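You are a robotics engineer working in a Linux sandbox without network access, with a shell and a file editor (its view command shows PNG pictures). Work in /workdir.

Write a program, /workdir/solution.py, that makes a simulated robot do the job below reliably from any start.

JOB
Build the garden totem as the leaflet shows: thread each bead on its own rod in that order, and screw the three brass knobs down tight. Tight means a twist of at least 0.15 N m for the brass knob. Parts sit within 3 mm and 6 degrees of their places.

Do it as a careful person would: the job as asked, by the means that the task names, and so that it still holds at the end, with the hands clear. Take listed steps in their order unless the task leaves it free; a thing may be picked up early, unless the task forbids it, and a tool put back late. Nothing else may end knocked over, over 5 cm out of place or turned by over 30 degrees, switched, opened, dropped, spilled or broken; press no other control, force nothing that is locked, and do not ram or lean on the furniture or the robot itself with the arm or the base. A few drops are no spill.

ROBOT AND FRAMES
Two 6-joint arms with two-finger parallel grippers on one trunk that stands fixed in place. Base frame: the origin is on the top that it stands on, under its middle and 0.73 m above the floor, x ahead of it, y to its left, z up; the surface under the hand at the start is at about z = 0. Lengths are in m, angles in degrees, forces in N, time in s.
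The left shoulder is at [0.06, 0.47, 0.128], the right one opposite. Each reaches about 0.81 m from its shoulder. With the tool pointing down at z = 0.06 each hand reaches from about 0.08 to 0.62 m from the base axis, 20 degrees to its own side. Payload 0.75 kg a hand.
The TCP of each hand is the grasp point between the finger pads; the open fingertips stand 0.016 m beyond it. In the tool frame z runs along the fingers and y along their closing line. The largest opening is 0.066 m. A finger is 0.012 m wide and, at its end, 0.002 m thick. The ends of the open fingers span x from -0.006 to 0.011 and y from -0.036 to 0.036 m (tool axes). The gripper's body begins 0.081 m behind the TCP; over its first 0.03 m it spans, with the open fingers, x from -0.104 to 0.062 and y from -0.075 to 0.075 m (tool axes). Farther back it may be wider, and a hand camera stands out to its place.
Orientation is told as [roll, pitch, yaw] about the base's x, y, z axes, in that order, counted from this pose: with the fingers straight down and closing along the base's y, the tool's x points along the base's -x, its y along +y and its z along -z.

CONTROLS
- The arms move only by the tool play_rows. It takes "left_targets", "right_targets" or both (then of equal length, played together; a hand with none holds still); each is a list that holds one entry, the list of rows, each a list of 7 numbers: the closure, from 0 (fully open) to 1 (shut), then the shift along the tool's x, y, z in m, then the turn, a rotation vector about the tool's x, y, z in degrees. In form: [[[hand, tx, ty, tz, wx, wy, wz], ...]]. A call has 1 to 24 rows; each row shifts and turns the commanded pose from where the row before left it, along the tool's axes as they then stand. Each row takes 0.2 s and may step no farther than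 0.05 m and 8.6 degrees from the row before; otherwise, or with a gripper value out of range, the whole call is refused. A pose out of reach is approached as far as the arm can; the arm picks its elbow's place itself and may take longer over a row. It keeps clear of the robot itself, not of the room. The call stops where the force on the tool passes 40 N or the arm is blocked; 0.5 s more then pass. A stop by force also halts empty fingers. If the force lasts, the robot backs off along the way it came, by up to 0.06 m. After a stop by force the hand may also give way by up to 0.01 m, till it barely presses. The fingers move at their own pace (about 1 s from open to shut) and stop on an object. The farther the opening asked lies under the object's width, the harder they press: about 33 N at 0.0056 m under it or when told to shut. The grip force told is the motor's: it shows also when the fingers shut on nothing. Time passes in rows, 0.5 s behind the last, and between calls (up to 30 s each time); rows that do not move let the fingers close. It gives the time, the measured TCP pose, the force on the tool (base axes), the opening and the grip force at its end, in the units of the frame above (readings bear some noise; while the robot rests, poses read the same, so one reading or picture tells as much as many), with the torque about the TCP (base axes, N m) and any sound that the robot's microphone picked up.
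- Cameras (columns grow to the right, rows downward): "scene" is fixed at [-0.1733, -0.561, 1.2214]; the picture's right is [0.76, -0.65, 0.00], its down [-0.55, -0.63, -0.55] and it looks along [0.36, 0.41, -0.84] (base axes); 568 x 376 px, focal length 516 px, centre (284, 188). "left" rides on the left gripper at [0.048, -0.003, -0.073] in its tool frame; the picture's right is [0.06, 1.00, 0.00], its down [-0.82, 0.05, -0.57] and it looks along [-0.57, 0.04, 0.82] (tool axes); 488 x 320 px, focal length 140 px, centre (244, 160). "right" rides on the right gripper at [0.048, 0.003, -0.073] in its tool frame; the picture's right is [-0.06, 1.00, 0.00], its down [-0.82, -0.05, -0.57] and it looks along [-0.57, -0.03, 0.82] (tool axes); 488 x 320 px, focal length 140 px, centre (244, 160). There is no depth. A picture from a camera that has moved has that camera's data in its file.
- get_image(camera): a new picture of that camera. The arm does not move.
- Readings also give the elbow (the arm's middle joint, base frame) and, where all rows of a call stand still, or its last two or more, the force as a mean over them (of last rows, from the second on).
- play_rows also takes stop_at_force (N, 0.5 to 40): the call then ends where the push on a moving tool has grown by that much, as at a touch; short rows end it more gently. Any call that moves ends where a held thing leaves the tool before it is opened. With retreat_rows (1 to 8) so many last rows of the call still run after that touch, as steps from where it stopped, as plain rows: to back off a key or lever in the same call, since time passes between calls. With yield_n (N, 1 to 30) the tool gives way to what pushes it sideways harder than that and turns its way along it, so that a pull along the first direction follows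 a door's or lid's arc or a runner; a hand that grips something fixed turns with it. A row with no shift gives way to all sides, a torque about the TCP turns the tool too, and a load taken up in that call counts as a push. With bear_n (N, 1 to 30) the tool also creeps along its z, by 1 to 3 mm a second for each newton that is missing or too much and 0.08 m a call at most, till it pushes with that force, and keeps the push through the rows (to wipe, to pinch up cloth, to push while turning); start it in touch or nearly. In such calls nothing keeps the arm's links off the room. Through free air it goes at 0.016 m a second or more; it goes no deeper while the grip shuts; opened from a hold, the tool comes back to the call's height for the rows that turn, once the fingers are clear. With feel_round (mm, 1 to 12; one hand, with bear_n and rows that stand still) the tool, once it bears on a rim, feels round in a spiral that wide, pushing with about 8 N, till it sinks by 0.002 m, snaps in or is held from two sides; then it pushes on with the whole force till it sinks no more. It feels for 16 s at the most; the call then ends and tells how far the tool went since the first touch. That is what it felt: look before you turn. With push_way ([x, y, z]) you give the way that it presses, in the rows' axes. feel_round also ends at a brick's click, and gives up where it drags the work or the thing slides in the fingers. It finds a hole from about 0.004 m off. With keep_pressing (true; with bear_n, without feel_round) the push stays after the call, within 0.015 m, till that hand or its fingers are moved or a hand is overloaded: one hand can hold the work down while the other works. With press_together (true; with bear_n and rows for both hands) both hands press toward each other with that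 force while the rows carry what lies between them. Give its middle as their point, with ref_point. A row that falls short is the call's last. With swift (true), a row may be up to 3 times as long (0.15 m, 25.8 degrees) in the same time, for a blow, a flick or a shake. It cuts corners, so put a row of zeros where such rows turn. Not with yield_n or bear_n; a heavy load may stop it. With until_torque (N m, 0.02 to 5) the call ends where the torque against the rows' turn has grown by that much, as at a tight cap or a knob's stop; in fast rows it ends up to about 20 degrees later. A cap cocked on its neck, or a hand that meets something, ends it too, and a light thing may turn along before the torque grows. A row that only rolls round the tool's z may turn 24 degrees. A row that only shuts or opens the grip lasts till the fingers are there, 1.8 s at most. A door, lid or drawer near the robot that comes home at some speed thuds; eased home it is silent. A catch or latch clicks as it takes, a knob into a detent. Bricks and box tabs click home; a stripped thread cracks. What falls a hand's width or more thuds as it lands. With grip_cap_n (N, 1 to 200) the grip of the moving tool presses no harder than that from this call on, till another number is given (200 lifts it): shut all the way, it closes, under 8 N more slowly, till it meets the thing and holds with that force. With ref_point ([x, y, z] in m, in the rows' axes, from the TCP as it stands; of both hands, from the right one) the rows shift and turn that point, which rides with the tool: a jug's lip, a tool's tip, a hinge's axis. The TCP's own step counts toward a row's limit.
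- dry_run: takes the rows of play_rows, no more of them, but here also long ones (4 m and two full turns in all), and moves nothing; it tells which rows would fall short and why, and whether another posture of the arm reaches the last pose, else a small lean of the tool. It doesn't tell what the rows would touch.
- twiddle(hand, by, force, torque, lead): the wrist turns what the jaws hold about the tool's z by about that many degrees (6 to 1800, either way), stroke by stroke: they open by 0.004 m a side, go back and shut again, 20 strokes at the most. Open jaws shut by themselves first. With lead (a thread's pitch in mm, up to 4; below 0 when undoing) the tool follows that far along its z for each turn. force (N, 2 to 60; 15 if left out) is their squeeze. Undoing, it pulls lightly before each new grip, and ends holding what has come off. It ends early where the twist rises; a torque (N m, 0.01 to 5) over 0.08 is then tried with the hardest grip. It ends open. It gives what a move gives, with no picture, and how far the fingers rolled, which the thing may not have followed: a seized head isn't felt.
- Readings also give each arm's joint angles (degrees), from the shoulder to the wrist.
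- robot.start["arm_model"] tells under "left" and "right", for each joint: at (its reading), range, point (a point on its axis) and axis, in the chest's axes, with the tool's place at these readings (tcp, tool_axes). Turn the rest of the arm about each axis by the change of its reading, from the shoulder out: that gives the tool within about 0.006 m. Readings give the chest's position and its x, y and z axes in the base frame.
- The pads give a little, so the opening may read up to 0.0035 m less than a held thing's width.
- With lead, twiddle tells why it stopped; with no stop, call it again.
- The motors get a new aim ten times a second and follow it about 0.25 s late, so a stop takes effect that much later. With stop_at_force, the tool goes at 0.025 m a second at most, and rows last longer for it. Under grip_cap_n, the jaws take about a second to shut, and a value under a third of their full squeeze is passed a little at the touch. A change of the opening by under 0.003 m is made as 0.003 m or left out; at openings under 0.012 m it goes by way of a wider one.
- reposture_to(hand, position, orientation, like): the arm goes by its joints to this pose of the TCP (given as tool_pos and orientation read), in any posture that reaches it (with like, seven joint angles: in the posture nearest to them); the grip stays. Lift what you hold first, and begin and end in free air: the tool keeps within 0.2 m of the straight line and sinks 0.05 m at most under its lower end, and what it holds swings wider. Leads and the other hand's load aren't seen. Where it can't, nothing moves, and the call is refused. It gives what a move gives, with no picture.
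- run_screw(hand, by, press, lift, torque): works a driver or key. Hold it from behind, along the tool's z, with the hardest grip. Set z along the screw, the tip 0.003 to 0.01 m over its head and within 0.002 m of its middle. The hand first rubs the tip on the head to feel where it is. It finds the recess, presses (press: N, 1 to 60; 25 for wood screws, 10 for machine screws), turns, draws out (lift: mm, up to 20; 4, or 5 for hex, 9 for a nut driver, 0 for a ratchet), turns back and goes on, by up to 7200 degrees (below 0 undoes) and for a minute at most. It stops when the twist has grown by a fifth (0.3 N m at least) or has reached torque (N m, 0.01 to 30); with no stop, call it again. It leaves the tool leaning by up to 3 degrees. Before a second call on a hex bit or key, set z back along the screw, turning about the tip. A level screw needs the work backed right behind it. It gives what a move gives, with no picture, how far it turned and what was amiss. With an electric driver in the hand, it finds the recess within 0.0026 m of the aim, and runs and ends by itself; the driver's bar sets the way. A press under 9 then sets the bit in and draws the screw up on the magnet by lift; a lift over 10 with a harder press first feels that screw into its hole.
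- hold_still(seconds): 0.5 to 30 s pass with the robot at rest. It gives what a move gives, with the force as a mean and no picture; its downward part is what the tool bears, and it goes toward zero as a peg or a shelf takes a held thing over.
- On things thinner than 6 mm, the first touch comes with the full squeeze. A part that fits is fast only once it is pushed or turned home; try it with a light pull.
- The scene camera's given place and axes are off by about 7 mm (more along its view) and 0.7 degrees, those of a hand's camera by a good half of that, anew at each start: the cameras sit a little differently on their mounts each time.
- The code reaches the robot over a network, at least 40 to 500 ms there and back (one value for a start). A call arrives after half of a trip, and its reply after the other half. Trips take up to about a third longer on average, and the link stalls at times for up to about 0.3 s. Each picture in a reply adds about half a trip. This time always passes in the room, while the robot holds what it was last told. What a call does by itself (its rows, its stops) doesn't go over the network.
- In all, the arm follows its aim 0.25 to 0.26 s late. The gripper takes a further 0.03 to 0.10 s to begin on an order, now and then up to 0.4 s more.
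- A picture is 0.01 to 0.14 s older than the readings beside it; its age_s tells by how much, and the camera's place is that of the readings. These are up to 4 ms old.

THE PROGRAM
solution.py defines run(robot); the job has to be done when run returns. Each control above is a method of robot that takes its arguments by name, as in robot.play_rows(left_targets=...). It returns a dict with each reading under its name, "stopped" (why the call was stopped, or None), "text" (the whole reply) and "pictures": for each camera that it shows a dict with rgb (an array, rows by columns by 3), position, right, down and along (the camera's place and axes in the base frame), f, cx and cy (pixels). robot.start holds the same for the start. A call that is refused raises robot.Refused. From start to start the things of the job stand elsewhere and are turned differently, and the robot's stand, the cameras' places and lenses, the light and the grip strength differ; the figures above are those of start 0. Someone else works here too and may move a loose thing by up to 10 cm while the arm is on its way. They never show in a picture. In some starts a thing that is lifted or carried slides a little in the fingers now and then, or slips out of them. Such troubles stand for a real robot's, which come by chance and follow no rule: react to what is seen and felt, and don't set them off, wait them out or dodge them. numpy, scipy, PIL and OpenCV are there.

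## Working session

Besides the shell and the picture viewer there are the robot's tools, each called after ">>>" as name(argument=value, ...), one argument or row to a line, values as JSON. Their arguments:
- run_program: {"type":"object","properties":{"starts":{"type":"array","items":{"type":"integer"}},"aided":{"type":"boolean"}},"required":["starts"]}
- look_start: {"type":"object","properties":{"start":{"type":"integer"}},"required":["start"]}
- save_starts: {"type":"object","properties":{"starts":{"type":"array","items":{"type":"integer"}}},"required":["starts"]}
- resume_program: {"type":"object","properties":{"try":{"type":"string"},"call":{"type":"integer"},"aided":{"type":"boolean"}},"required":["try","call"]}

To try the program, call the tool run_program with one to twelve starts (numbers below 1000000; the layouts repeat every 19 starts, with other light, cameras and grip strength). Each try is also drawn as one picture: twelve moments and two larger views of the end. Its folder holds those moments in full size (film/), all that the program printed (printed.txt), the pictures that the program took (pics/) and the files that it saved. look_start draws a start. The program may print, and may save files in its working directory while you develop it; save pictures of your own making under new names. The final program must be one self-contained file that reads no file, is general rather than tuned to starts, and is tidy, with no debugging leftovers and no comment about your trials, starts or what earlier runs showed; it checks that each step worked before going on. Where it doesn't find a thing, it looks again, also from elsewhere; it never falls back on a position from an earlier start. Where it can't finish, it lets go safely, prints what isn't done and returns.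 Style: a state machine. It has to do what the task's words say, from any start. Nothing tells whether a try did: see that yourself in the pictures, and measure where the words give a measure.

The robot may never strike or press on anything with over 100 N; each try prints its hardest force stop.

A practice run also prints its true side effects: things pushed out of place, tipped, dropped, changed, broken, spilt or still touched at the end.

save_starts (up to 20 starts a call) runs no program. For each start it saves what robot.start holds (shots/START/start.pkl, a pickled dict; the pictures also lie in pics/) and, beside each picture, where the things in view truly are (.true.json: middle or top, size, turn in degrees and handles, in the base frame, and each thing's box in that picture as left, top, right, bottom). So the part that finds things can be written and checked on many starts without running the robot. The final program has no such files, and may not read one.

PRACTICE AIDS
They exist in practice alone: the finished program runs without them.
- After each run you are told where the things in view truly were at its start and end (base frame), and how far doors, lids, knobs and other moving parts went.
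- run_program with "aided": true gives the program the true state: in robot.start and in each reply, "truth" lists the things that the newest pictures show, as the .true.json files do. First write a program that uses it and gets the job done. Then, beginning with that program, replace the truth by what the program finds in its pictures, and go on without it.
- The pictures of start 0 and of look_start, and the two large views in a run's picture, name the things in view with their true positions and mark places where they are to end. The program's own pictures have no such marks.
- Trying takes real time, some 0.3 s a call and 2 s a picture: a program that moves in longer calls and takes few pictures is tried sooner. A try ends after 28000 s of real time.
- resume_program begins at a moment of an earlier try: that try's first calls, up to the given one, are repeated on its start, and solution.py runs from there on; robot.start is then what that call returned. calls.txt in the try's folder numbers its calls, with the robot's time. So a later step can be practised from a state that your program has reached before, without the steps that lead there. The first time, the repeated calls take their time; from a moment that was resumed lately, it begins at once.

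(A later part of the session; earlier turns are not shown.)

```bash
cd /workdir && wc -l src/*.py && cat src/p6_job.py
```

```text
   109 src/dev.py
   167 src/p1_geometry.py
   465 src/p2_vision.py
   361 src/p3_scene.py
   187 src/p4_arm.py
   370 src/p5_plan.py
   483 src/p6_job.py
  2142 total


# ---------------------------------------------------------------------------------------------
# The job
# ---------------------------------------------------------------------------------------------

ATTEMPTS = 16                                 # at one place on a rod, before that rod is left
SLACKS = (0.0, 0.002, 0.004)
KNOB_GRIP = np.array([0, 0, 0.009])           # a seated knob's middle in the hand that turns it
KNOB_OPENING = 0.034
STROKES = 16                                  # twice what a knob's thread takes
SEATING_TWIST, TIGHT_TWIST = 0.1, 0.165       # in N m beyond the wrist's own friction


def fit_load(view):
    """The held part as a view shows it, placed in the tool's axes; None if it does not show.

    It keeps the tilt that it was thought to have, unless another one fits clearly better.
    """
    load = view.load

    def fit(tilt, freedom):
        axis = view.tool_axes @ turn(1, tilt * DEG) @ load.axis
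        part = Part(load.kind, view.from_tool(load.position), axis, [0.004, 0.0005, 0.004, 0, 0, 0])
        part.held, part.frame = True, view.tool_axes
        adjust([part], [view], (12, 6))
        part.spread[3:] = freedom / 3, freedom, freedom / 3
        adjust([part], [view], (5, 3, 2))
        return merit(part, [view]), part

    kept, part = fit(0, 0.0)
    tilts = range(0, 180 if load.shape.symmetric else 360, 30)
    best, other = max((fit(tilt, 15 * DEG) for tilt in tilts), key=lambda trial: trial[0])
    if best > 1.2 * kept + 0.003 and angle_between(other.axis, part.axis) > 5 * DEG:
        part = other
    axis = part.axis @ view.tool_axes
    axis = -axis if load.shape.symmetric and axis[2] > 0 else axis
    position = (part.position - view.tool_position) @ view.tool_axes
    return Part(load.kind, position, axis) if agreement(part, [view]) > SEEN / 2 else None


class Job:
    """The state machine. Each state does one step, checks it and returns the next state."""

    def __init__(self, robot):
        self.robot = robot
        self.arms = {side: Arm(robot, side) for side in SIDES}
        self.arm = self.arms["left"]          # the arm at work; the other one is parked
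        self.scene = self.rod = self.part = self.plan = None
        self.attempts, self.tight = Counter(), set()
        self.unproved = set()                 # rods whose topmost part has yet to be seen on them
        self.shunned, self.blind = [], []     # grasps and views that failed for the present part
        self.tours = self.pulls = self.tries = self.strokes = 0
        self.rise, self.seated = 0.0, False   # how high the knob at work is, and if it has stopped
        self.idle_twists = {side: [0.03] for side in SIDES}

    def run(self):
        state = self.survey
        while state:
            try:
                state = state()
            except (Interrupted, self.robot.Refused) as reason:
                print(f"{state.__name__}: {reason}")
                after = {self.recover: self.choose, self.finish: self.report}
                state = after.get(state, self.recover)

    # ---- helpers ----------------------------------------------------------------------------

    @property
    def base(self):
        return self.scene.base

    @property
    def planner(self):
        return Planner(self.scene, self.arms)

    def best_plan(self, task):
        """The plan for a task that gives up the least room."""
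        plans = (task(Planner(self.scene, self.arms, slack)) for slack in SLACKS)
        return next(filter(None, plans), Plan(np.inf))

    def wanted(self, rod):
        return (*LEAFLET[rod], KNOB, KNOB)[len(self.base.stacks[rod])]

    def go(self, joints):
        self.arm.travel(self.planner.route(self.arm, joints))

    def use(self, side):
        if side != self.arm.side:
            self.go(station(self.arm.side, *PARKED))
            self.arm = self.arms[side]

    def look_at(self, points, near=None, **wishes):
        near = self.arm.joints if near is None else near
        self.go(self.planner.viewpoint(self.arm, np.array(points), near, **wishes))
        return self.arm.look()

    def nearest_side(self, point):
        return min(SIDES, key=lambda side: np.linalg.norm(point - SHOULDERS[side]))

    def holds(self):
        load = self.arm.load
        return load and abs(self.arm.gap - 2 * load.shape.extent(load.axis[1])) < 0.006

    def check_load(self, view):
        load = self.holds() and fit_load(view)
        if not load:
            raise Interrupted("the part is not in the hand as it should be")
        self.arm.load = load

    def plan_delivery(self):
        """Plan to put the held part on its rod, or on the board if that keeps going wrong."""
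        attempts = self.attempts[self.rod]
        task = Planner.relay if attempts >= ATTEMPTS or self.tries >= 3 else Planner.delivery
        self.plan = self.best_plan(lambda planner: task(planner, self.arm.side, self.arm.load, self.rod))
        if not self.plan:
            raise Interrupted("there is no place for the part")

    def stations(self):
        """Joint angles for views of the whole table, from a little elsewhere in each new tour."""
        change = np.r_[0.03 * turn(2, 2.4 * self.tours)[:2, 0], 0.01, 15 * np.sin(self.tours), 0]
        return [station(self.arm.side, *pose + change * (self.tours > 0)) for pose in TOUR]

    def place(self, kind):
        self.base.stacks[self.rod].append(kind)
        self.unproved.add(self.rod)

    # ---- finding ----------------------------------------------------------------------------

    def survey(self):
        """Park both arms; then each takes its pictures of the table and is parked again."""
        views = []
        for side, arm in self.arms.items():
            position, axes = arm.pose
            raised = (position + 0.15 * (SHOULDERS[side] - position)) * [1, 1, 0] + 0.27 * UP
            arm.travel([inverse(side, raised, axes, LEAST_BEND), station(side, *PARKED)])
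        for side, self.arm in self.arms.items():
            for joints in self.stations():
                self.arm.travel([joints])
                views.append(self.arm.look())
            self.arm.travel([station(side, *PARKED)])
        scene = Scene(views, self.base.stacks if self.scene else [[] for _ in RODS])
        if agreement(scene.base, views, scene.bodies()) < SEEN / 2:
            raise Interrupted("the base does not show")
        self.scene = scene
        return self.choose

    def choose(self):
        """Take on the lowest open place of the totem, with the knobs last."""
        if not self.scene:
            self.tours += 1
            return self.survey if self.tours < 3 else self.report
        if self.arm.load:
            self.attempts[self.rod] += 1
            return self.inspect if self.attempts[self.rod] < ATTEMPTS + 4 else self.finish
        rods = [rod for rod in RODS if rod not in self.tight and self.attempts[rod] < ATTEMPTS]
        if not rods:
            return self.finish
        margin = 0.003 if any(self.base.stacks) else 0.012
        if self.pulls < 4 and not self.planner.reaches(self.base, margin):
            return self.shift_base
        self.rod = min(rods, key=lambda rod: (rod not in self.unproved, self.wanted(rod) == KNOB,
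                                              len(self.base.stacks[rod]) + self.attempts[rod] // 4))
        self.attempts[self.rod] += 1
        if self.rod in self.unproved:
            return self.verify
        parts = [part for part in self.scene.loose if part.kind == self.wanted(self.rod)]
        if not parts:
            return self.search
        if len(parts) > 1:
            parts.sort(key=lambda part: self.planner.grasp(part, self.rod, self.shunned).cost)
        self.part = parts[0]
        plain = self.part.kind != KNOB and self.part.tilt < 2 * DEG and self.attempts[self.rod] == 1
        return self.approach if plain else self.examine

    def search(self):
        """Look all over the table for the base and for the part that is wanted."""
        views, kind = [], self.wanted(self.rod)
        self.tours += 1
        for side in sorted(SIDES, key=lambda side: side != self.arm.side):
            self.use(side)
            for joints in self.stations():
                room = self.planner.room(side, joints[None], self.arm.gap, self.arm.load).min()
                if room > 0.01 and np.isfinite(self.planner.strain(side, joints)):
                    self.go(joints)
                    views.append(self.arm.look())
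            if not self.scene.follow_base(views):
                self.scene.find_base(views, self.base.stacks)
            self.scene.review(views, thorough=True)
            if self.arm.load or self.unproved or any(part.kind == kind for part in self.scene.loose):
                return self.choose
        self.place(kind)
        return self.verify

    def examine(self):
        """Look at the part closely from two sides, to learn how it lies."""
        self.use(self.nearest_side(self.part.position))
        self.arm.open(WIDEST)
        views = []
        for _ in range(2):
            views.append(self.look_at([self.part.position], taken=views, steep=0.3))
        if not self.scene.recognise(self.part, views):
            self.scene.review(views, thorough=True)
            return self.choose
        self.scene.review(views)
        return self.approach if self.part in self.scene.loose else self.choose

    def shift_base(self):
        """Lift one end of the base a little, and take it to where each knob can be screwed on."""
        self.pulls += 1
        plan, rod, pull = self.planner.pull()
        self.use(plan.side)
        arm, before = self.arm, self.base.top(rod)
        self.go(plan.joints(plan.point + plan.way_out))
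        arm.open(plan.gap)
        if not self.scene.follow_base([arm.look()]):
            return self.search
        point = plan.point + self.base.top(rod) - before
        arm.move(plan.load.position, point, plan.axes, step=0.008, free=False)
        arm.grip(HARDEST)
        lead = 0.012 * UP                     # the soft arm has to aim beyond where it is to be
        for share in (0, 0, 0, 0.3, 0.6, 1, 1):
            goal = point + share * pull + 0.005 * UP
            arm.move(plan.load.position, goal + lead, plan.axes, step=0.004, free=False)
            lead = np.clip(lead + goal - arm.point(plan.load.position), -0.03, 0.03)
        pull = (arm.point(plan.load.position) - point) * [1, 1, 0]
        arm.move(plan.load.position, point + pull, plan.axes, step=0.002, free=False)
        self.scene.base = self.base.dragged(rod, pull)
        arm.open(plan.gap)
        arm.shift(plan.way_out, free=False)
        self.go(station(arm.side, *PARKED))
        return self.survey

    # ---- taking -----------------------------------------------------------------------------

    def approach(self):
        """Go close to the part, and see that it and its neighbours still are where they were."""
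        plan = self.best_plan(lambda planner: planner.grasp(self.part, self.rod, self.shunned))
        if not plan:
            raise Interrupted("there is no way to grasp the part")
        self.use(plan.side)
        self.go(plan.joints(plan.point + plan.way_out))
        self.arm.open(plan.gap)
        view = self.arm.look()
        found = self.scene.follow_part(self.part, [view])
        if self.scene.review([view]) or not found:
            return self.choose
        if np.linalg.norm(self.part.position - plan.point) > 0.007:
            return self.choose
        self.plan, plan.point = plan, self.part.position
        return self.grasp

    def grasp(self):
        arm, plan, part = self.arm, self.plan, self.part
        self.shunned.append(plan)
        self.tries, self.blind = 0, []
        arm.move(plan.load.position, plan.point, plan.axes, step=0.008, free=False)
        arm.centre(plan.load.position, plan.point, 0.0007 if part.kind == KNOB else 0.0015)
        arm.grip(GENTLE)
        position, axes = arm.pose
        arm.load = Part(part.kind, (part.position - position) @ axes * [1, 0, 1],
                        part.axis @ axes * np.sign(part.axis @ axes @ plan.load.axis))
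        if self.holds():
            self.scene.loose.remove(part)
        else:
            arm.open(plan.gap)
        arm.shift(plan.way_out, free=False)
        return self.inspect if arm.load else self.choose

    def inspect(self):
        """See how the part lies in the hand, and whether it can go on its rod like that."""
        self.check_load(self.arm.look())
        self.plan_delivery()
        return self.aim if self.plan.on_rod else self.put_down

    def put_down(self):
        """Stand the part on a free place, from which it can be taken in a better way."""
        arm, plan = self.arm, self.plan
        self.go(plan.joints(plan.point + plan.way_out))
        view = arm.look()
        if self.scene.review([view]):
            return self.choose
        self.check_load(view)
        arm.move(arm.load.position, plan.point, plan.axes, step=0.006, free=False)
        self.scene.loose.append(Part(arm.load.kind, plan.point, plan.axes @ arm.load.axis))
        arm.open(plan.gap)
        arm.shift(plan.way_out, free=False)
        return self.choose

    # ---- threading --------------------------------------------------------------------------

    def above_rod(self):
        return self.plan.joints(self.base.tip(self.rod) + (0.016 + self.arm.load.shape.half) * UP)

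    def aim(self):
        """From above the rod, see in one picture where its tip and the held part are."""
        tip, top = self.base.tip(self.rod), self.base.top(self.rod)
        view = self.look_at([tip, (tip + top) / 2, top, *self.base.world(Base.POINTS[::16])],
                            self.above_rod(), taken=self.blind, steep=2.5)
        self.check_load(view)
        if not (self.scene.follow_base([view]) and self.scene.follow_rod(self.rod, view)):
            self.blind.append(view)
            return self.search if len(self.blind) > 1 else self.choose
        if np.linalg.norm(self.base.tip(self.rod) - tip) > 0.01:
            return self.choose
        self.plan_delivery()
        return self.thread if self.plan.on_rod else self.put_down

    def thread(self):
        """Bring the part's hole over the rod's tip, and lower it on to the rod."""
        arm, plan, load, tip = self.arm, self.plan, self.arm.load, self.base.tip(self.rod)
        mouth = load.position - load.shape.half * load.axis
        self.tries += 1
        self.go(self.above_rod())
        arm.move(mouth, tip + HOVER * UP, plan.axes, step=0.004)
        arm.centre(mouth, tip, 0.0007)
        if load.kind == KNOB:
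            arm.move(mouth, tip - 0.008 * UP, plan.axes, step=0.003, free=False)
            return self.catch_thread
        for depth in (0.012, 0.022):          # a bead that sticks in its hole's bevel needs more
            arm.move(mouth, tip - depth * UP, plan.axes, step=0.003, free=False)
            sunk = tip[2] - arm.point(mouth)[2]
            if sunk > 0.007:
                self.place(load.kind)
                return self.release
            if sunk < 0.002:
                break
        raise Interrupted("the bead does not go on the rod")

    def release(self):
        """Take the bead down the rod as far as the hand can go, and let it slide home."""
        arm, plan, load = self.arm, self.plan, self.arm.load
        arm.move(load.position, plan.point, plan.axes, step=0.008, free=False)
        arm.open(plan.gap)
        clear = self.base.tip(self.rod) + (0.012 + load.shape.half) * UP
        arm.move(load.position, clear, free=False)
        return self.verify

    def verify(self):
        """See that the rod bears the part that was put on it last."""
        knob, views = KNOB in self.base.stacks[self.rod], []
        self.use(knob and self.planner.screwing_side(self.rod) or self.arm.side)
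        while len(views) < 3:
            seat = self.base.threaded(self.rod)[-1]
            points = seat.world(circle(seat.shape.radius, 0, 6))
            views.append(self.look_at([seat.position, *points], taken=views, steep=0.0))
            if not self.scene.follow_base(views[-1:]):
                continue
            part = self.scene.topmost(self.rod, views[-1], knob * TRAVEL / 2)
            rise = part and part.position[2] - self.base.threaded(self.rod)[-1].position[2]
            if part and knob:
                self.arm.open(KNOB_OPENING)
                self.go(inverse(self.arm.side, part.position + 0.025 * UP, self.screwing_axes(),
                                LEAST_BEND))
                self.strokes, self.rise, self.seated = 0, np.clip(rise, 0, TRAVEL), False
                return self.regrip
            if part and abs(rise) < 0.006:
                self.unproved.remove(self.rod)
                self.attempts[self.rod], self.shunned = 0, []
                return self.choose
        if not self.scene.follow_base(views):
            return self.search
        self.base.stacks[self.rod].pop()
        self.unproved.remove(self.rod)
        self.scene.review(views, thorough=True)
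        return self.choose

    # ---- screwing ---------------------------------------------------------------------------

    def screwing_axes(self):
        return self.planner.screwing(self.arm.side, self.base.tip(self.rod)).axes

    def roll_limit(self):
        return min(150 * DEG, WRIST_RANGE - 4 * DEG - self.arm.reading[4])

    def catch_thread(self):
        """Turn the knob on to the thread, and try it with a light pull before letting it go."""
        arm = self.arm
        stroke = self.roll_limit() - arm.reading[5]
        arm.grip(HARDEST)
        arm.roll(stroke, 13 * DEG)
        before = arm.pose[0]
        arm.shift(0.012 * UP, step=0.003, free=False)
        if arm.pose[0][2] > before[2] + 0.003 and self.holds():
            view = arm.look()
            if self.scene.gap_below(fit_load(view) or arm.load, self.rod, view) > THREAD:
                arm.roll(-stroke)
                raise Interrupted("the knob has not caught the thread")
            arm.shift(before - arm.pose[0], step=0.003, free=False)
        self.place(KNOB)
        self.strokes, self.rise, self.seated = 0, TRAVEL - PITCH * stroke / (2 * np.pi), False
        arm.open(KNOB_OPENING)
        return self.regrip

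    def screw(self):
        """Turn the knob by one stroke of the wrist, or till it meets its seat."""
        arm, start = self.arm, self.arm.reading[5]
        stopped = arm.roll(self.roll_limit() - start, 13 * DEG, until_torque=SEATING_TWIST)
        self.idle_twists[arm.side] += [] if stopped else [arm.twist]
        self.rise = max(self.rise - PITCH * (arm.reading[5] - start) / (2 * np.pi), 0.0)
        self.seated = stopped and self.rise < TRAVEL / 2
        arm.open(KNOB_OPENING)
        return self.regrip

    def regrip(self):
        """Turn the open hand back, see where the knob has got to, and take it again."""
        arm = self.arm
        self.strokes += 1
        if self.strokes > STROKES:
            raise Interrupted("the knob does not get tight")
        start = -self.roll_limit() + (self.strokes % 4 * 55 * DEG if self.seated else 0)
        arm.roll(start - arm.reading[5])
        knob = self.scene.topmost(self.rod, arm.look(), self.rise, 0.0002)
        if not knob:
            raise Interrupted("the knob does not show on its rod")
        astray = (knob.position - self.base.tip(self.rod)) * [1, 1, 0]
        self.base.position = self.base.position + astray
        seat, axes = self.base.threaded(self.rod)[-1].position, arm.pose[1]
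        axes = swing(axes[:, 2], self.screwing_axes()[:, 2]) @ axes
        for _ in range(3):
            miss = seat - arm.point(KNOB_GRIP)
            if np.linalg.norm(miss) < 0.0028:
                break
            if miss[2] > -0.005:
                arm.shift((0.008 + miss[2]) * UP, step=0.003)
            arm.move(KNOB_GRIP, seat, axes, step=0.003)
        arm.centre(KNOB_GRIP, seat, 0.0007)
        arm.grip(HARDEST)
        if abs(arm.gap + 0.001 - 2 * knob.shape.radius) > 0.0015:
            raise Interrupted("the knob is not in the hand as it should be")
        return self.tighten if self.seated else self.screw

    def tighten(self):
        """Twist the seated knob till the fingers creep on it, and measure the twist that it bears."""
        arm, twists = self.arm, []
        for _ in range(7):
            arm.roll(3 * DEG)
            twists.append(arm.twist - np.median(self.idle_twists[arm.side]))
        arm.open(KNOB_OPENING)
        twist = np.convolve(twists, np.ones(3) / 3, "valid").max()
        if twist < TIGHT_TWIST:
            self.seated = twist > SEATING_TWIST / 2
            return self.regrip
        self.tight.add(self.rod)
        self.unproved.remove(self.rod)
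        self.shunned = []
        arm.shift(0.025 * UP)
        return self.choose

    # ---- ending -----------------------------------------------------------------------------

    def recover(self):
        """After a move has gone wrong, get clear and take stock."""
        arm, position = self.arm, self.arm.pose[0]
        if self.rod in self.unproved or not self.holds():
            arm.open(min(arm.gap + 0.009, WIDEST))
        clear = 0.09
        if self.scene and self.base.inside(position) > 0:
            clear = 0.035 + min(map(self.base.tip, RODS),
                                key=lambda tip: np.linalg.norm((tip - position)[:2]))[2]
        arm.shift(max(clear - position[2], 0.005) * UP, free=False)
        return self.choose

    def finish(self):
        """Park the arm; a part that it still holds is set on the table below that place first."""
        arm = self.arm
        self.go(station(arm.side, *PARKED))
        if arm.load:
            down = (arm.pose[0][2] - 0.024) * UP
            arm.shift(-down, free=False)
            arm.open(WIDEST)
            arm.shift(down)
        return self.report

    def report(self):
        for rod in RODS:
            if rod not in self.tight:
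                lack = self.wanted(rod) if self.scene else "beads"
                print(f"Not done: rod {rod + 1} from the left still needs its {lack}.")


def run(robot):
    Job(robot).run()
```

```bash
cd /workdir && cat src/p4_arm.py src/dev.py ed.py resume.py build.py
```

```text
# ---------------------------------------------------------------------------------------------
# Moving an arm
# ---------------------------------------------------------------------------------------------

WIDEST = 0.066                                # the gripper's largest opening
GENTLE, HARDEST = 15, 200                     # grip forces in N
ROWS_PER_CALL = 24
ROLL = np.eye(6)[5]


class Interrupted(Exception):
    """A move ended early, or there was no clear way for it."""


def strides(side, path):
    """How far the hand shifts and turns in each step of a path of joint angles."""
    positions, axes = forward(side, path)
    back = np.swapaxes(axes[:-1], 1, 2)
    return (back @ np.diff(positions, axis=0)[..., None])[..., 0], rotation_vector(back @ axes[1:])


def step_count(side, start, goal, shift, angle):
    shifts, turns = strides(side, np.linspace(start, goal, 6))
    return np.maximum(np.linalg.norm(shifts, axis=1) / shift,
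                      np.linalg.norm(turns, axis=1) / angle).sum()


def eased(steps):
    """Shares of a way that begins and ends softly and would take so many steps at full speed."""
    return (1 - np.cos(np.linspace(0, np.pi, int(steps * np.pi / 2) + 3)[1:, None])) / 2


class Lag:
    """How far each soft joint trails its aim, by its load and its way; it is learnt on the go."""

    def __init__(self):
        self.terms = DEG * np.array([[0, 0.14, 0, 0], [-0.2, 0.5, -0.96, 0.6], [0, 0.3, -0.4, 0.15],
                                     [0, 0.15, 0, 0], [0, 0.22, -0.25, 0], [0, 0.18, 0, 0]])
        self.doubt = np.tile(np.eye(4) * 0.5, (6, 1, 1))

    @staticmethod
    def causes(joints, way):
        upper, forearm, hand = np.sin(np.cumsum(joints[[1, 2, 4]]) + [ELBOW_OFFSET, 0, 0])
        load = np.array([0, upper + 0.6 * forearm + 0.15 * hand, forearm + 0.3 * hand, 0, hand, 0])
        return np.stack([np.ones(6), way, load, way * abs(load)], 1)

    def predict(self, joints, way):
        return np.sum(self.terms * self.causes(joints, way), 1)

    def learn(self, joints, way, lag):
        misses = lag - self.predict(joints, way)
        for joint in np.flatnonzero((way != 0) & (abs(misses) < 0.9 * DEG)):
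            causes = self.causes(joints, way)[joint]
            link = self.doubt[joint] @ causes
            gain = link / (causes @ link + 1)
            self.terms[joint] += gain * misses[joint]
            self.doubt[joint] += 0.002 * np.eye(4) - np.outer(gain, link)


class Arm:
    """An arm with its gripper and camera. It takes and gives true poses, not those it reads."""

    def __init__(self, robot, side):
        self.robot, self.side, self.lag, self.closure = robot, side, Lag(), 0.0
        self.picture = self.note(robot.start)["pictures"][side]
        self.calibration = Calibration(side, self.picture, *forward(side, self.reading))
        self.aim, self.aim_known = self.reading, False
        self.load = None                      # the part that it holds, placed in the tool's axes

    def note(self, reply):
        angles = Rotation.from_euler("xyz", reply[f"{self.side}_orientation"], degrees=True)
        self.reading = inverse(self.side, np.array(reply[f"{self.side}_tool_pos"]),
                               angles.as_matrix() @ TOOL_DOWN)
        self.gap, self.twist = reply[f"{self.side}_finger_gap"], reply[f"{self.side}_torque"][2]
        return reply

    @property
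    def joints(self):
        return self.reading + self.calibration.joints.value

    @property
    def pose(self):
        return forward(self.side, self.joints)

    def point(self, offset):
        position, axes = self.pose
        return position + axes @ offset

    def last_view(self):
        return View(self.calibration, self.picture, self.gap, self.load)

    def look(self):
        self.picture = self.robot.get_image(camera=self.side)["pictures"][self.side]
        view = self.last_view()
        self.reading = view.reading
        return view

    def play(self, aims, **options):
        """Send joint aims as rows; returns why the robot stopped early, or None."""
        for first in range(0, len(aims), ROWS_PER_CALL):
            batch = aims[first:first + ROWS_PER_CALL]
            shifts, turns = strides(self.side, np.array([self.aim, *batch]))
            rows = np.c_[np.full(len(batch), self.closure), shifts, turns / DEG].round(8).tolist()
            reply = self.note(self.robot.play_rows(**{f"{self.side}_targets": [rows]}, **options))
            self.aim = batch[-1]
            if reply["stopped"] or "out of reach" in reply["text"]:
                self.aim, self.aim_known = self.reading, False
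                return reply["stopped"] or "a pose was out of reach"
        return None

    def follow(self, path, free=True):
        """Go along a path of joint angles, aiming ahead by the lag; free means without touch."""
        if free and not self.aim_known:
            self.renew_aim()
        path = np.array([self.joints, *path]) - self.calibration.joints.value
        ways = np.sign(np.diff(path, axis=0)) * (np.ptp(path, axis=0) > 0.08 * DEG)
        aims = [self.aim]
        for joints, way in zip(path, [ways[0], *ways]):
            aim = np.where(ways.any(0), joints + self.lag.predict(joints, way), self.aim)
            count = int(step_count(self.side, aims[-1], aim, 0.048, 8.3 * DEG)) + 1
            aims += list(np.linspace(aims[-1], aim, count + 1)[1:])
        stopped = self.play(aims[1:] + aims[-1:])
        if stopped or (free and np.linalg.norm(strides(self.side, [path[-1], self.reading])[0]) > 0.025):
            raise Interrupted(stopped or "the hand did not arrive")
        if free and self.aim_known:
            moved = (path[-1] - path[-8:][0]) * ways[-1] > 0.3 * DEG
            self.lag.learn(self.reading, ways[-1] * moved, self.aim - self.reading)

    def travel(self, corners):
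        """Go through free air by way of these joint angles."""
        corners = [self.joints, *corners]
        self.follow(np.concatenate([
            start + (goal - start) * eased(step_count(self.side, start, goal, 0.04, 7.5 * DEG))
            for start, goal in zip(corners, corners[1:])]))

    def renew_aim(self):
        """Rows count from the aim before them, which a stop leaves unknown: set it outright."""
        self.aim = self.reading + self.lag.predict(self.reading, np.zeros(6))
        position, axes = forward(self.side, self.aim)
        angles = Rotation.from_matrix(axes @ TOOL_DOWN).as_euler("xyz", degrees=True)
        mirror = np.where([1, 0, 0, 1, 0, 1], -SIDES[self.side], 1)
        try:
            reply = self.note(self.robot.reposture_to(
                hand=self.side, position=position.tolist(), orientation=angles.tolist(),
                like=np.insert(self.aim * mirror / DEG, 2, 0).tolist()))
        except self.robot.Refused:
            reply = {"stopped": True}
        self.aim_known = not reply["stopped"]
        self.aim = self.aim if self.aim_known else self.reading

    def move(self, offset, point, axes=None, step=0.012, free=True):
        """Bring a point of the hand to a point in the room, along a straight line."""
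        start, start_axes = self.point(offset), self.pose[1]
        turning = rotation_vector(start_axes.T @ (start_axes if axes is None else axes))
        shares = eased(max(np.linalg.norm(point - start) / step, np.linalg.norm(turning) / 0.08))
        poses = start_axes @ Rotation.from_rotvec(shares * turning).as_matrix()
        positions = start + shares * (point - start) - poses @ offset
        self.follow(inverse(self.side, positions, poses, LEAST_BEND), free)

    def shift(self, way, **options):
        self.move(np.zeros(3), self.pose[0] + way, **options)

    def centre(self, offset, point, tolerance):
        """Bring a point of the hand level with a point in the room, by small turns of the wrist."""
        for _ in range(4):
            miss = (point - self.point(offset))[:2]
            if np.linalg.norm(miss) < tolerance:
                return
            wrist = joint_twists(self.side, self.joints)[:, 3:5]
            moves = wrist[:3] + np.cross(wrist[3:].T, self.point(offset)).T
            turns = np.clip(np.linalg.solve(moves[:2], miss), -2 * DEG, 2 * DEG)
            self.follow([self.joints + np.r_[0, 0, 0, turns, 0]])

    def roll(self, angle, step=23 * DEG, **options):
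        """Turn about the fingers' axis alone; returns why it stopped early, or None."""
        angles = np.linspace(0, angle, int(abs(angle) / step) + 2)[1:, None]
        return self.play(self.aim + angles * ROLL, **options)

    def grip(self, force):
        self.closure = 1.0
        self.play([self.aim] * 2, grip_cap_n=force)

    def open(self, gap):
        self.closure, self.load = max(0.0, 1 - gap / WIDEST), None
        self.play([self.aim])


# ======================= development wrappers =======================
import pickle, time, traceback, copy as _copy
cv2.setNumThreads(1)
np.set_printoptions(precision=1, suppress=True, linewidth=200)
LOG = []
_print = print
TRACE = open("trace.txt", "w")
def trace_line(*a): _print(*a, file=TRACE, flush=True)
def print(*a):
    trace_line(*a); _print("t%.0f p%d" % (CUR["time"], CUR["pics"]), *a)
CUR = {"state": None, "job": None, "pics": 0, "calls": 0, "time": 0, "truth": None}
_note = Arm.note
def note(self, reply):
    CUR["calls"] += 1; CUR["time"] = reply["time"]; CUR["gf"] = max(CUR.get("gf", 0), reply[self.side + "_gripper_force"])
    heard = [l for l in reply["text"].split("\n") if "heard" in l]
    if heard or reply.get("stopped"): (trace_line if "torque grew" in str(reply.get("stopped")) else print)("    !", CUR["time"], heard, str(reply.get("stopped"))[:110])
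    return _note(self, reply)
Arm.note = note
def look(self):
    r = self.robot.get_image(camera=self.side)
    self.picture = r["pictures"][self.side]
    view = self.last_view(); self.reading = view.reading
    CUR["pics"] += 1; CUR["calls"] += 1; CUR["truth"] = r.get("truth")
    job = CUR["job"]
    LOG.append(dict(n=CUR["pics"], call=CUR["calls"], state=CUR["state"], side=self.side, gap=self.gap, truth=r.get("truth"), rod=job.rod,
                    picture={k: v for k, v in self.picture.items() if k != "rgb"},
                    blob=pickle.dumps(pack(job))))
    return view
Arm.look = look
def pk(b):
    return None if b is None else (getattr(b, "kind", None), b.position, b.axes)
def pack(job):
    s = job.scene
    d = dict(load=pk(job.arm.load), part=pk(job.part), cal={k: (a.calibration.joints.value, a.calibration.mount.value, a.calibration.wood, a.calibration.camera_position, a.calibration.camera_axes) for k, a in job.arms.items()})
    if s: d.update(board=pk(s.board), leaflet=pk(s.leaflet), base=pk(s.base), stacks=s.base.stacks, loose=[pk(p) for p in s.loose])
    return d
def mm(v): return str((np.asarray(v) * 1000).round(1)).replace("  ", " ")
def wrap(cls, name, show):
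    f = getattr(cls, name) if cls else globals()[name]
    def g(*a, **k):
        r = f(*a, **k)
        t = show(r, *a, **k)
        if t: trace_line("    ", name, t)
        return r
    setattr(cls, name, g) if cls else globals().__setitem__(name, g)
_agreement = agreement
def inroom(load, v):
    p = Part(load.kind, v.from_tool(load.position), v.tool_axes @ load.axis); p.held = True; return p
def agreement(*a, **k):
    CUR["agree"] = r = _agreement(*a, **k); return r
wrap(None, "fit_load", lambda r, v: "%.2f %s tilt %.0f (was %s %.0f) gap %.1f" % (_agreement(inroom(r, v), [v]) if r else 0, r and mm(r.position), np.arctan2(r.axis[0], -r.axis[2]) / DEG if r else 0, mm(v.load.position), np.arctan2(v.load.axis[0], -v.load.axis[2]) / DEG, v.gap * 1000))
wrap(Scene, "follow_base", lambda r, s, v: "%s %.2f %s %s" % (r, CUR["agree"], mm(s.base.value[:3]), s.base.value[3:] / DEG))
_frod = Scene.follow_rod
def frod(s, rod, view):
    p = s.base.position; r = _frod(s, rod, view); trace_line("     follow_rod", r, "%.2f" % CUR["agree"], mm(s.base.position - p), "tip", mm(s.base.tip(rod))); return r
Scene.follow_rod = frod
wrap(Scene, "topmost", lambda r, s, rod, v, *a: "%.2f %s" % (CUR["agree"], r and mm(r.position - s.base.threaded(rod)[-1].position)))
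wrap(Scene, "gap_below", lambda r, s, k, rod, v: "%.1f" % (r * 1000))
wrap(Scene, "follow_part", lambda r, s, p, v: "%s %.2f %s at %s" % (r, CUR["agree"], mm(p.value[:3]), mm(p.position)))
wrap(Scene, "recognise", lambda r, s, p, v: "%s %.2f %s tilt %.0f" % (r, _agreement(p, v), mm(p.position), p.tilt / DEG))
wrap(Scene, "in_doubt", lambda r, s, p, v: r and "%s %s %.2f" % (p.kind, mm(p.position), CUR["agree"]))
wrap(Scene, "review", lambda r, s, v, **k: r and "found; last %s %s" % (s.loose[-1].kind, mm(s.loose[-1].position)))
wrap(Arm, "centre", lambda r, a, o, p, t: mm(a.point(o) - p))
wrap(Arm, "move", lambda r, a, o, p, *x, **k: CUR["state"] in ("thread", "release", "regrip", "put_down", "grasp", "shift_base", "catch_thread") and mm(a.point(o) - p))
wrap(Job, "best_plan", lambda r, j, t: "none" if not r else "%s cost %.1f lean %.0f slant %.0f rod %s at %s gap %.0f" % (r.side, r.cost, angle_between(r.axes[:, 2], -UP) / DEG, angle_between(r.load.axis, -UP) / DEG, r.on_rod, mm(r.point), r.gap * 1000))
wrap(Arm, "roll", lambda r, a, x, *o, **k: CUR["state"] in ("screw", "tighten") and "%.0f -> %.0f twist %.2f gap %.1f" % (x / DEG, a.reading[5] / DEG, a.twist, a.gap * 1000))
STOP = RESUME = None
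SNAP = {}
import zlib, base64, types
def snapshot(job, name):
    d = dict(job.__dict__); d.pop("robot"); d.pop("survey", None); arms = {}
    for k, a in job.arms.items():
        arms[k] = b = copy(a); b.robot = None; b.picture = dict(a.picture, rgb=np.zeros(a.picture["rgb"].shape, np.uint8))
    d["arms"], d["arm"] = arms, arms[job.arm.side]
    d["blind"] = [types.SimpleNamespace(position=v.position) for v in job.blind]
    return name, zlib.compress(pickle.dumps((d, name, dict(pics=CUR["pics"], calls=CUR["calls"]))), 1)
def run(robot):
    import sys
    if getattr(sys.modules.get(__name__), "Job", None) is not Job:
        sys.modules[__name__] = types.ModuleType("snapshots"); sys.modules[__name__].__dict__.update(globals())
    job = CUR["job"] = Job.__new__(Job) if RESUME else Job(robot)
    def state_wrap(name):
        f = getattr(Job, name)
        def g(self):
            CUR["state"] = name
            if name == "choose" and STOP and STOP(self): return None
            if self.scene: SNAP[CUR["calls"] - 2] = snapshot(self, name)
            if name != "choose": trace_line("%s t%.0f c%d p%d cpu%.0f" % (name, CUR["time"], CUR["calls"] - 2, CUR["pics"], time.process_time()), "" if self.rod is None else "rod %d %s #%d" % (self.rod, self.base.stacks[self.rod][-1] if self.rod in self.unproved else self.wanted(self.rod), self.attempts[self.rod]))
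            return f(self)
        g.__name__ = name
        setattr(Job, name, g)
    for name in STATES: state_wrap(name)
    try:
        if RESUME:
            d, name, cur = pickle.loads(zlib.decompress(base64.b64decode(RESUME)))
            d["robot"] = robot
            for a in d["arms"].values(): a.robot = robot
            job.tries, job.blind = 0, []; job.__dict__.update(d); CUR.update(cur); job.arm.note(robot.start); CUR["calls"] -= 1
            job.survey = getattr(job, name)
        job.run()
        print("END t%.0f c%d p%d cpu%.0f" % (CUR["time"], CUR["calls"], CUR["pics"], time.process_time()), job.tight, [len(s) for s in job.base.stacks], "grip", CUR["gf"])
    except Exception:
        print(traceback.format_exc())
    finally:
        pickle.dump(LOG, open("log.pkl", "wb")); pickle.dump(SNAP, open("snap.pkl", "wb"))
STATES = "survey choose search examine approach grasp inspect put_down aim thread release verify catch_thread screw regrip tighten recover finish shift_base".split()
STATES = [s for s in STATES if hasattr(Job, s)]
import glob
def sub(a,b):
    fs=[f for f in glob.glob('/workdir/src/*.py') if a in open(f).read()]
    assert len(fs)==1,(fs,a)
    s=open(fs[0]).read();assert s.count(a)==1,(s.count(a),a)
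    open(fs[0],'w').write(s.replace(a,b))
def block(start,end,new):
    fs=[f for f in glob.glob('/workdir/src/p*.py') if start in open(f).read()]
    assert len(fs)==1,(fs,start)
    s=open(fs[0]).read();assert s.count(start)==1;i=s.index(start);j=s.index(end,i+1) if end else len(s)
    open(fs[0],'w').write(s[:i]+new+s[j:])
import sys,pickle,base64,subprocess
run,call=sys.argv[1],int(sys.argv[2])
name,blob=pickle.load(open(f'/workdir/runs/{run}/snap.pkl','rb'))[call]
print('resume in',name)
subprocess.run(['python','build.py','dev','RESUME=%r'%base64.b64encode(blob).decode(),*sys.argv[3:]])
import glob,sys
def source():
    return ''.join(open(f).read() for f in sorted(glob.glob('/workdir/src/p*.py')))
if __name__=='__main__':
    s=source()
    open('/workdir/totem.py','w').write(s)
    if len(sys.argv)>1:
        open('/workdir/solution.py','w').write(s+(open('/workdir/src/dev.py').read()+'\n'.join(sys.argv[2:])+'\n' if sys.argv[1]=='dev' else ''))
    print(len(s.split('\n')),'lines')
```

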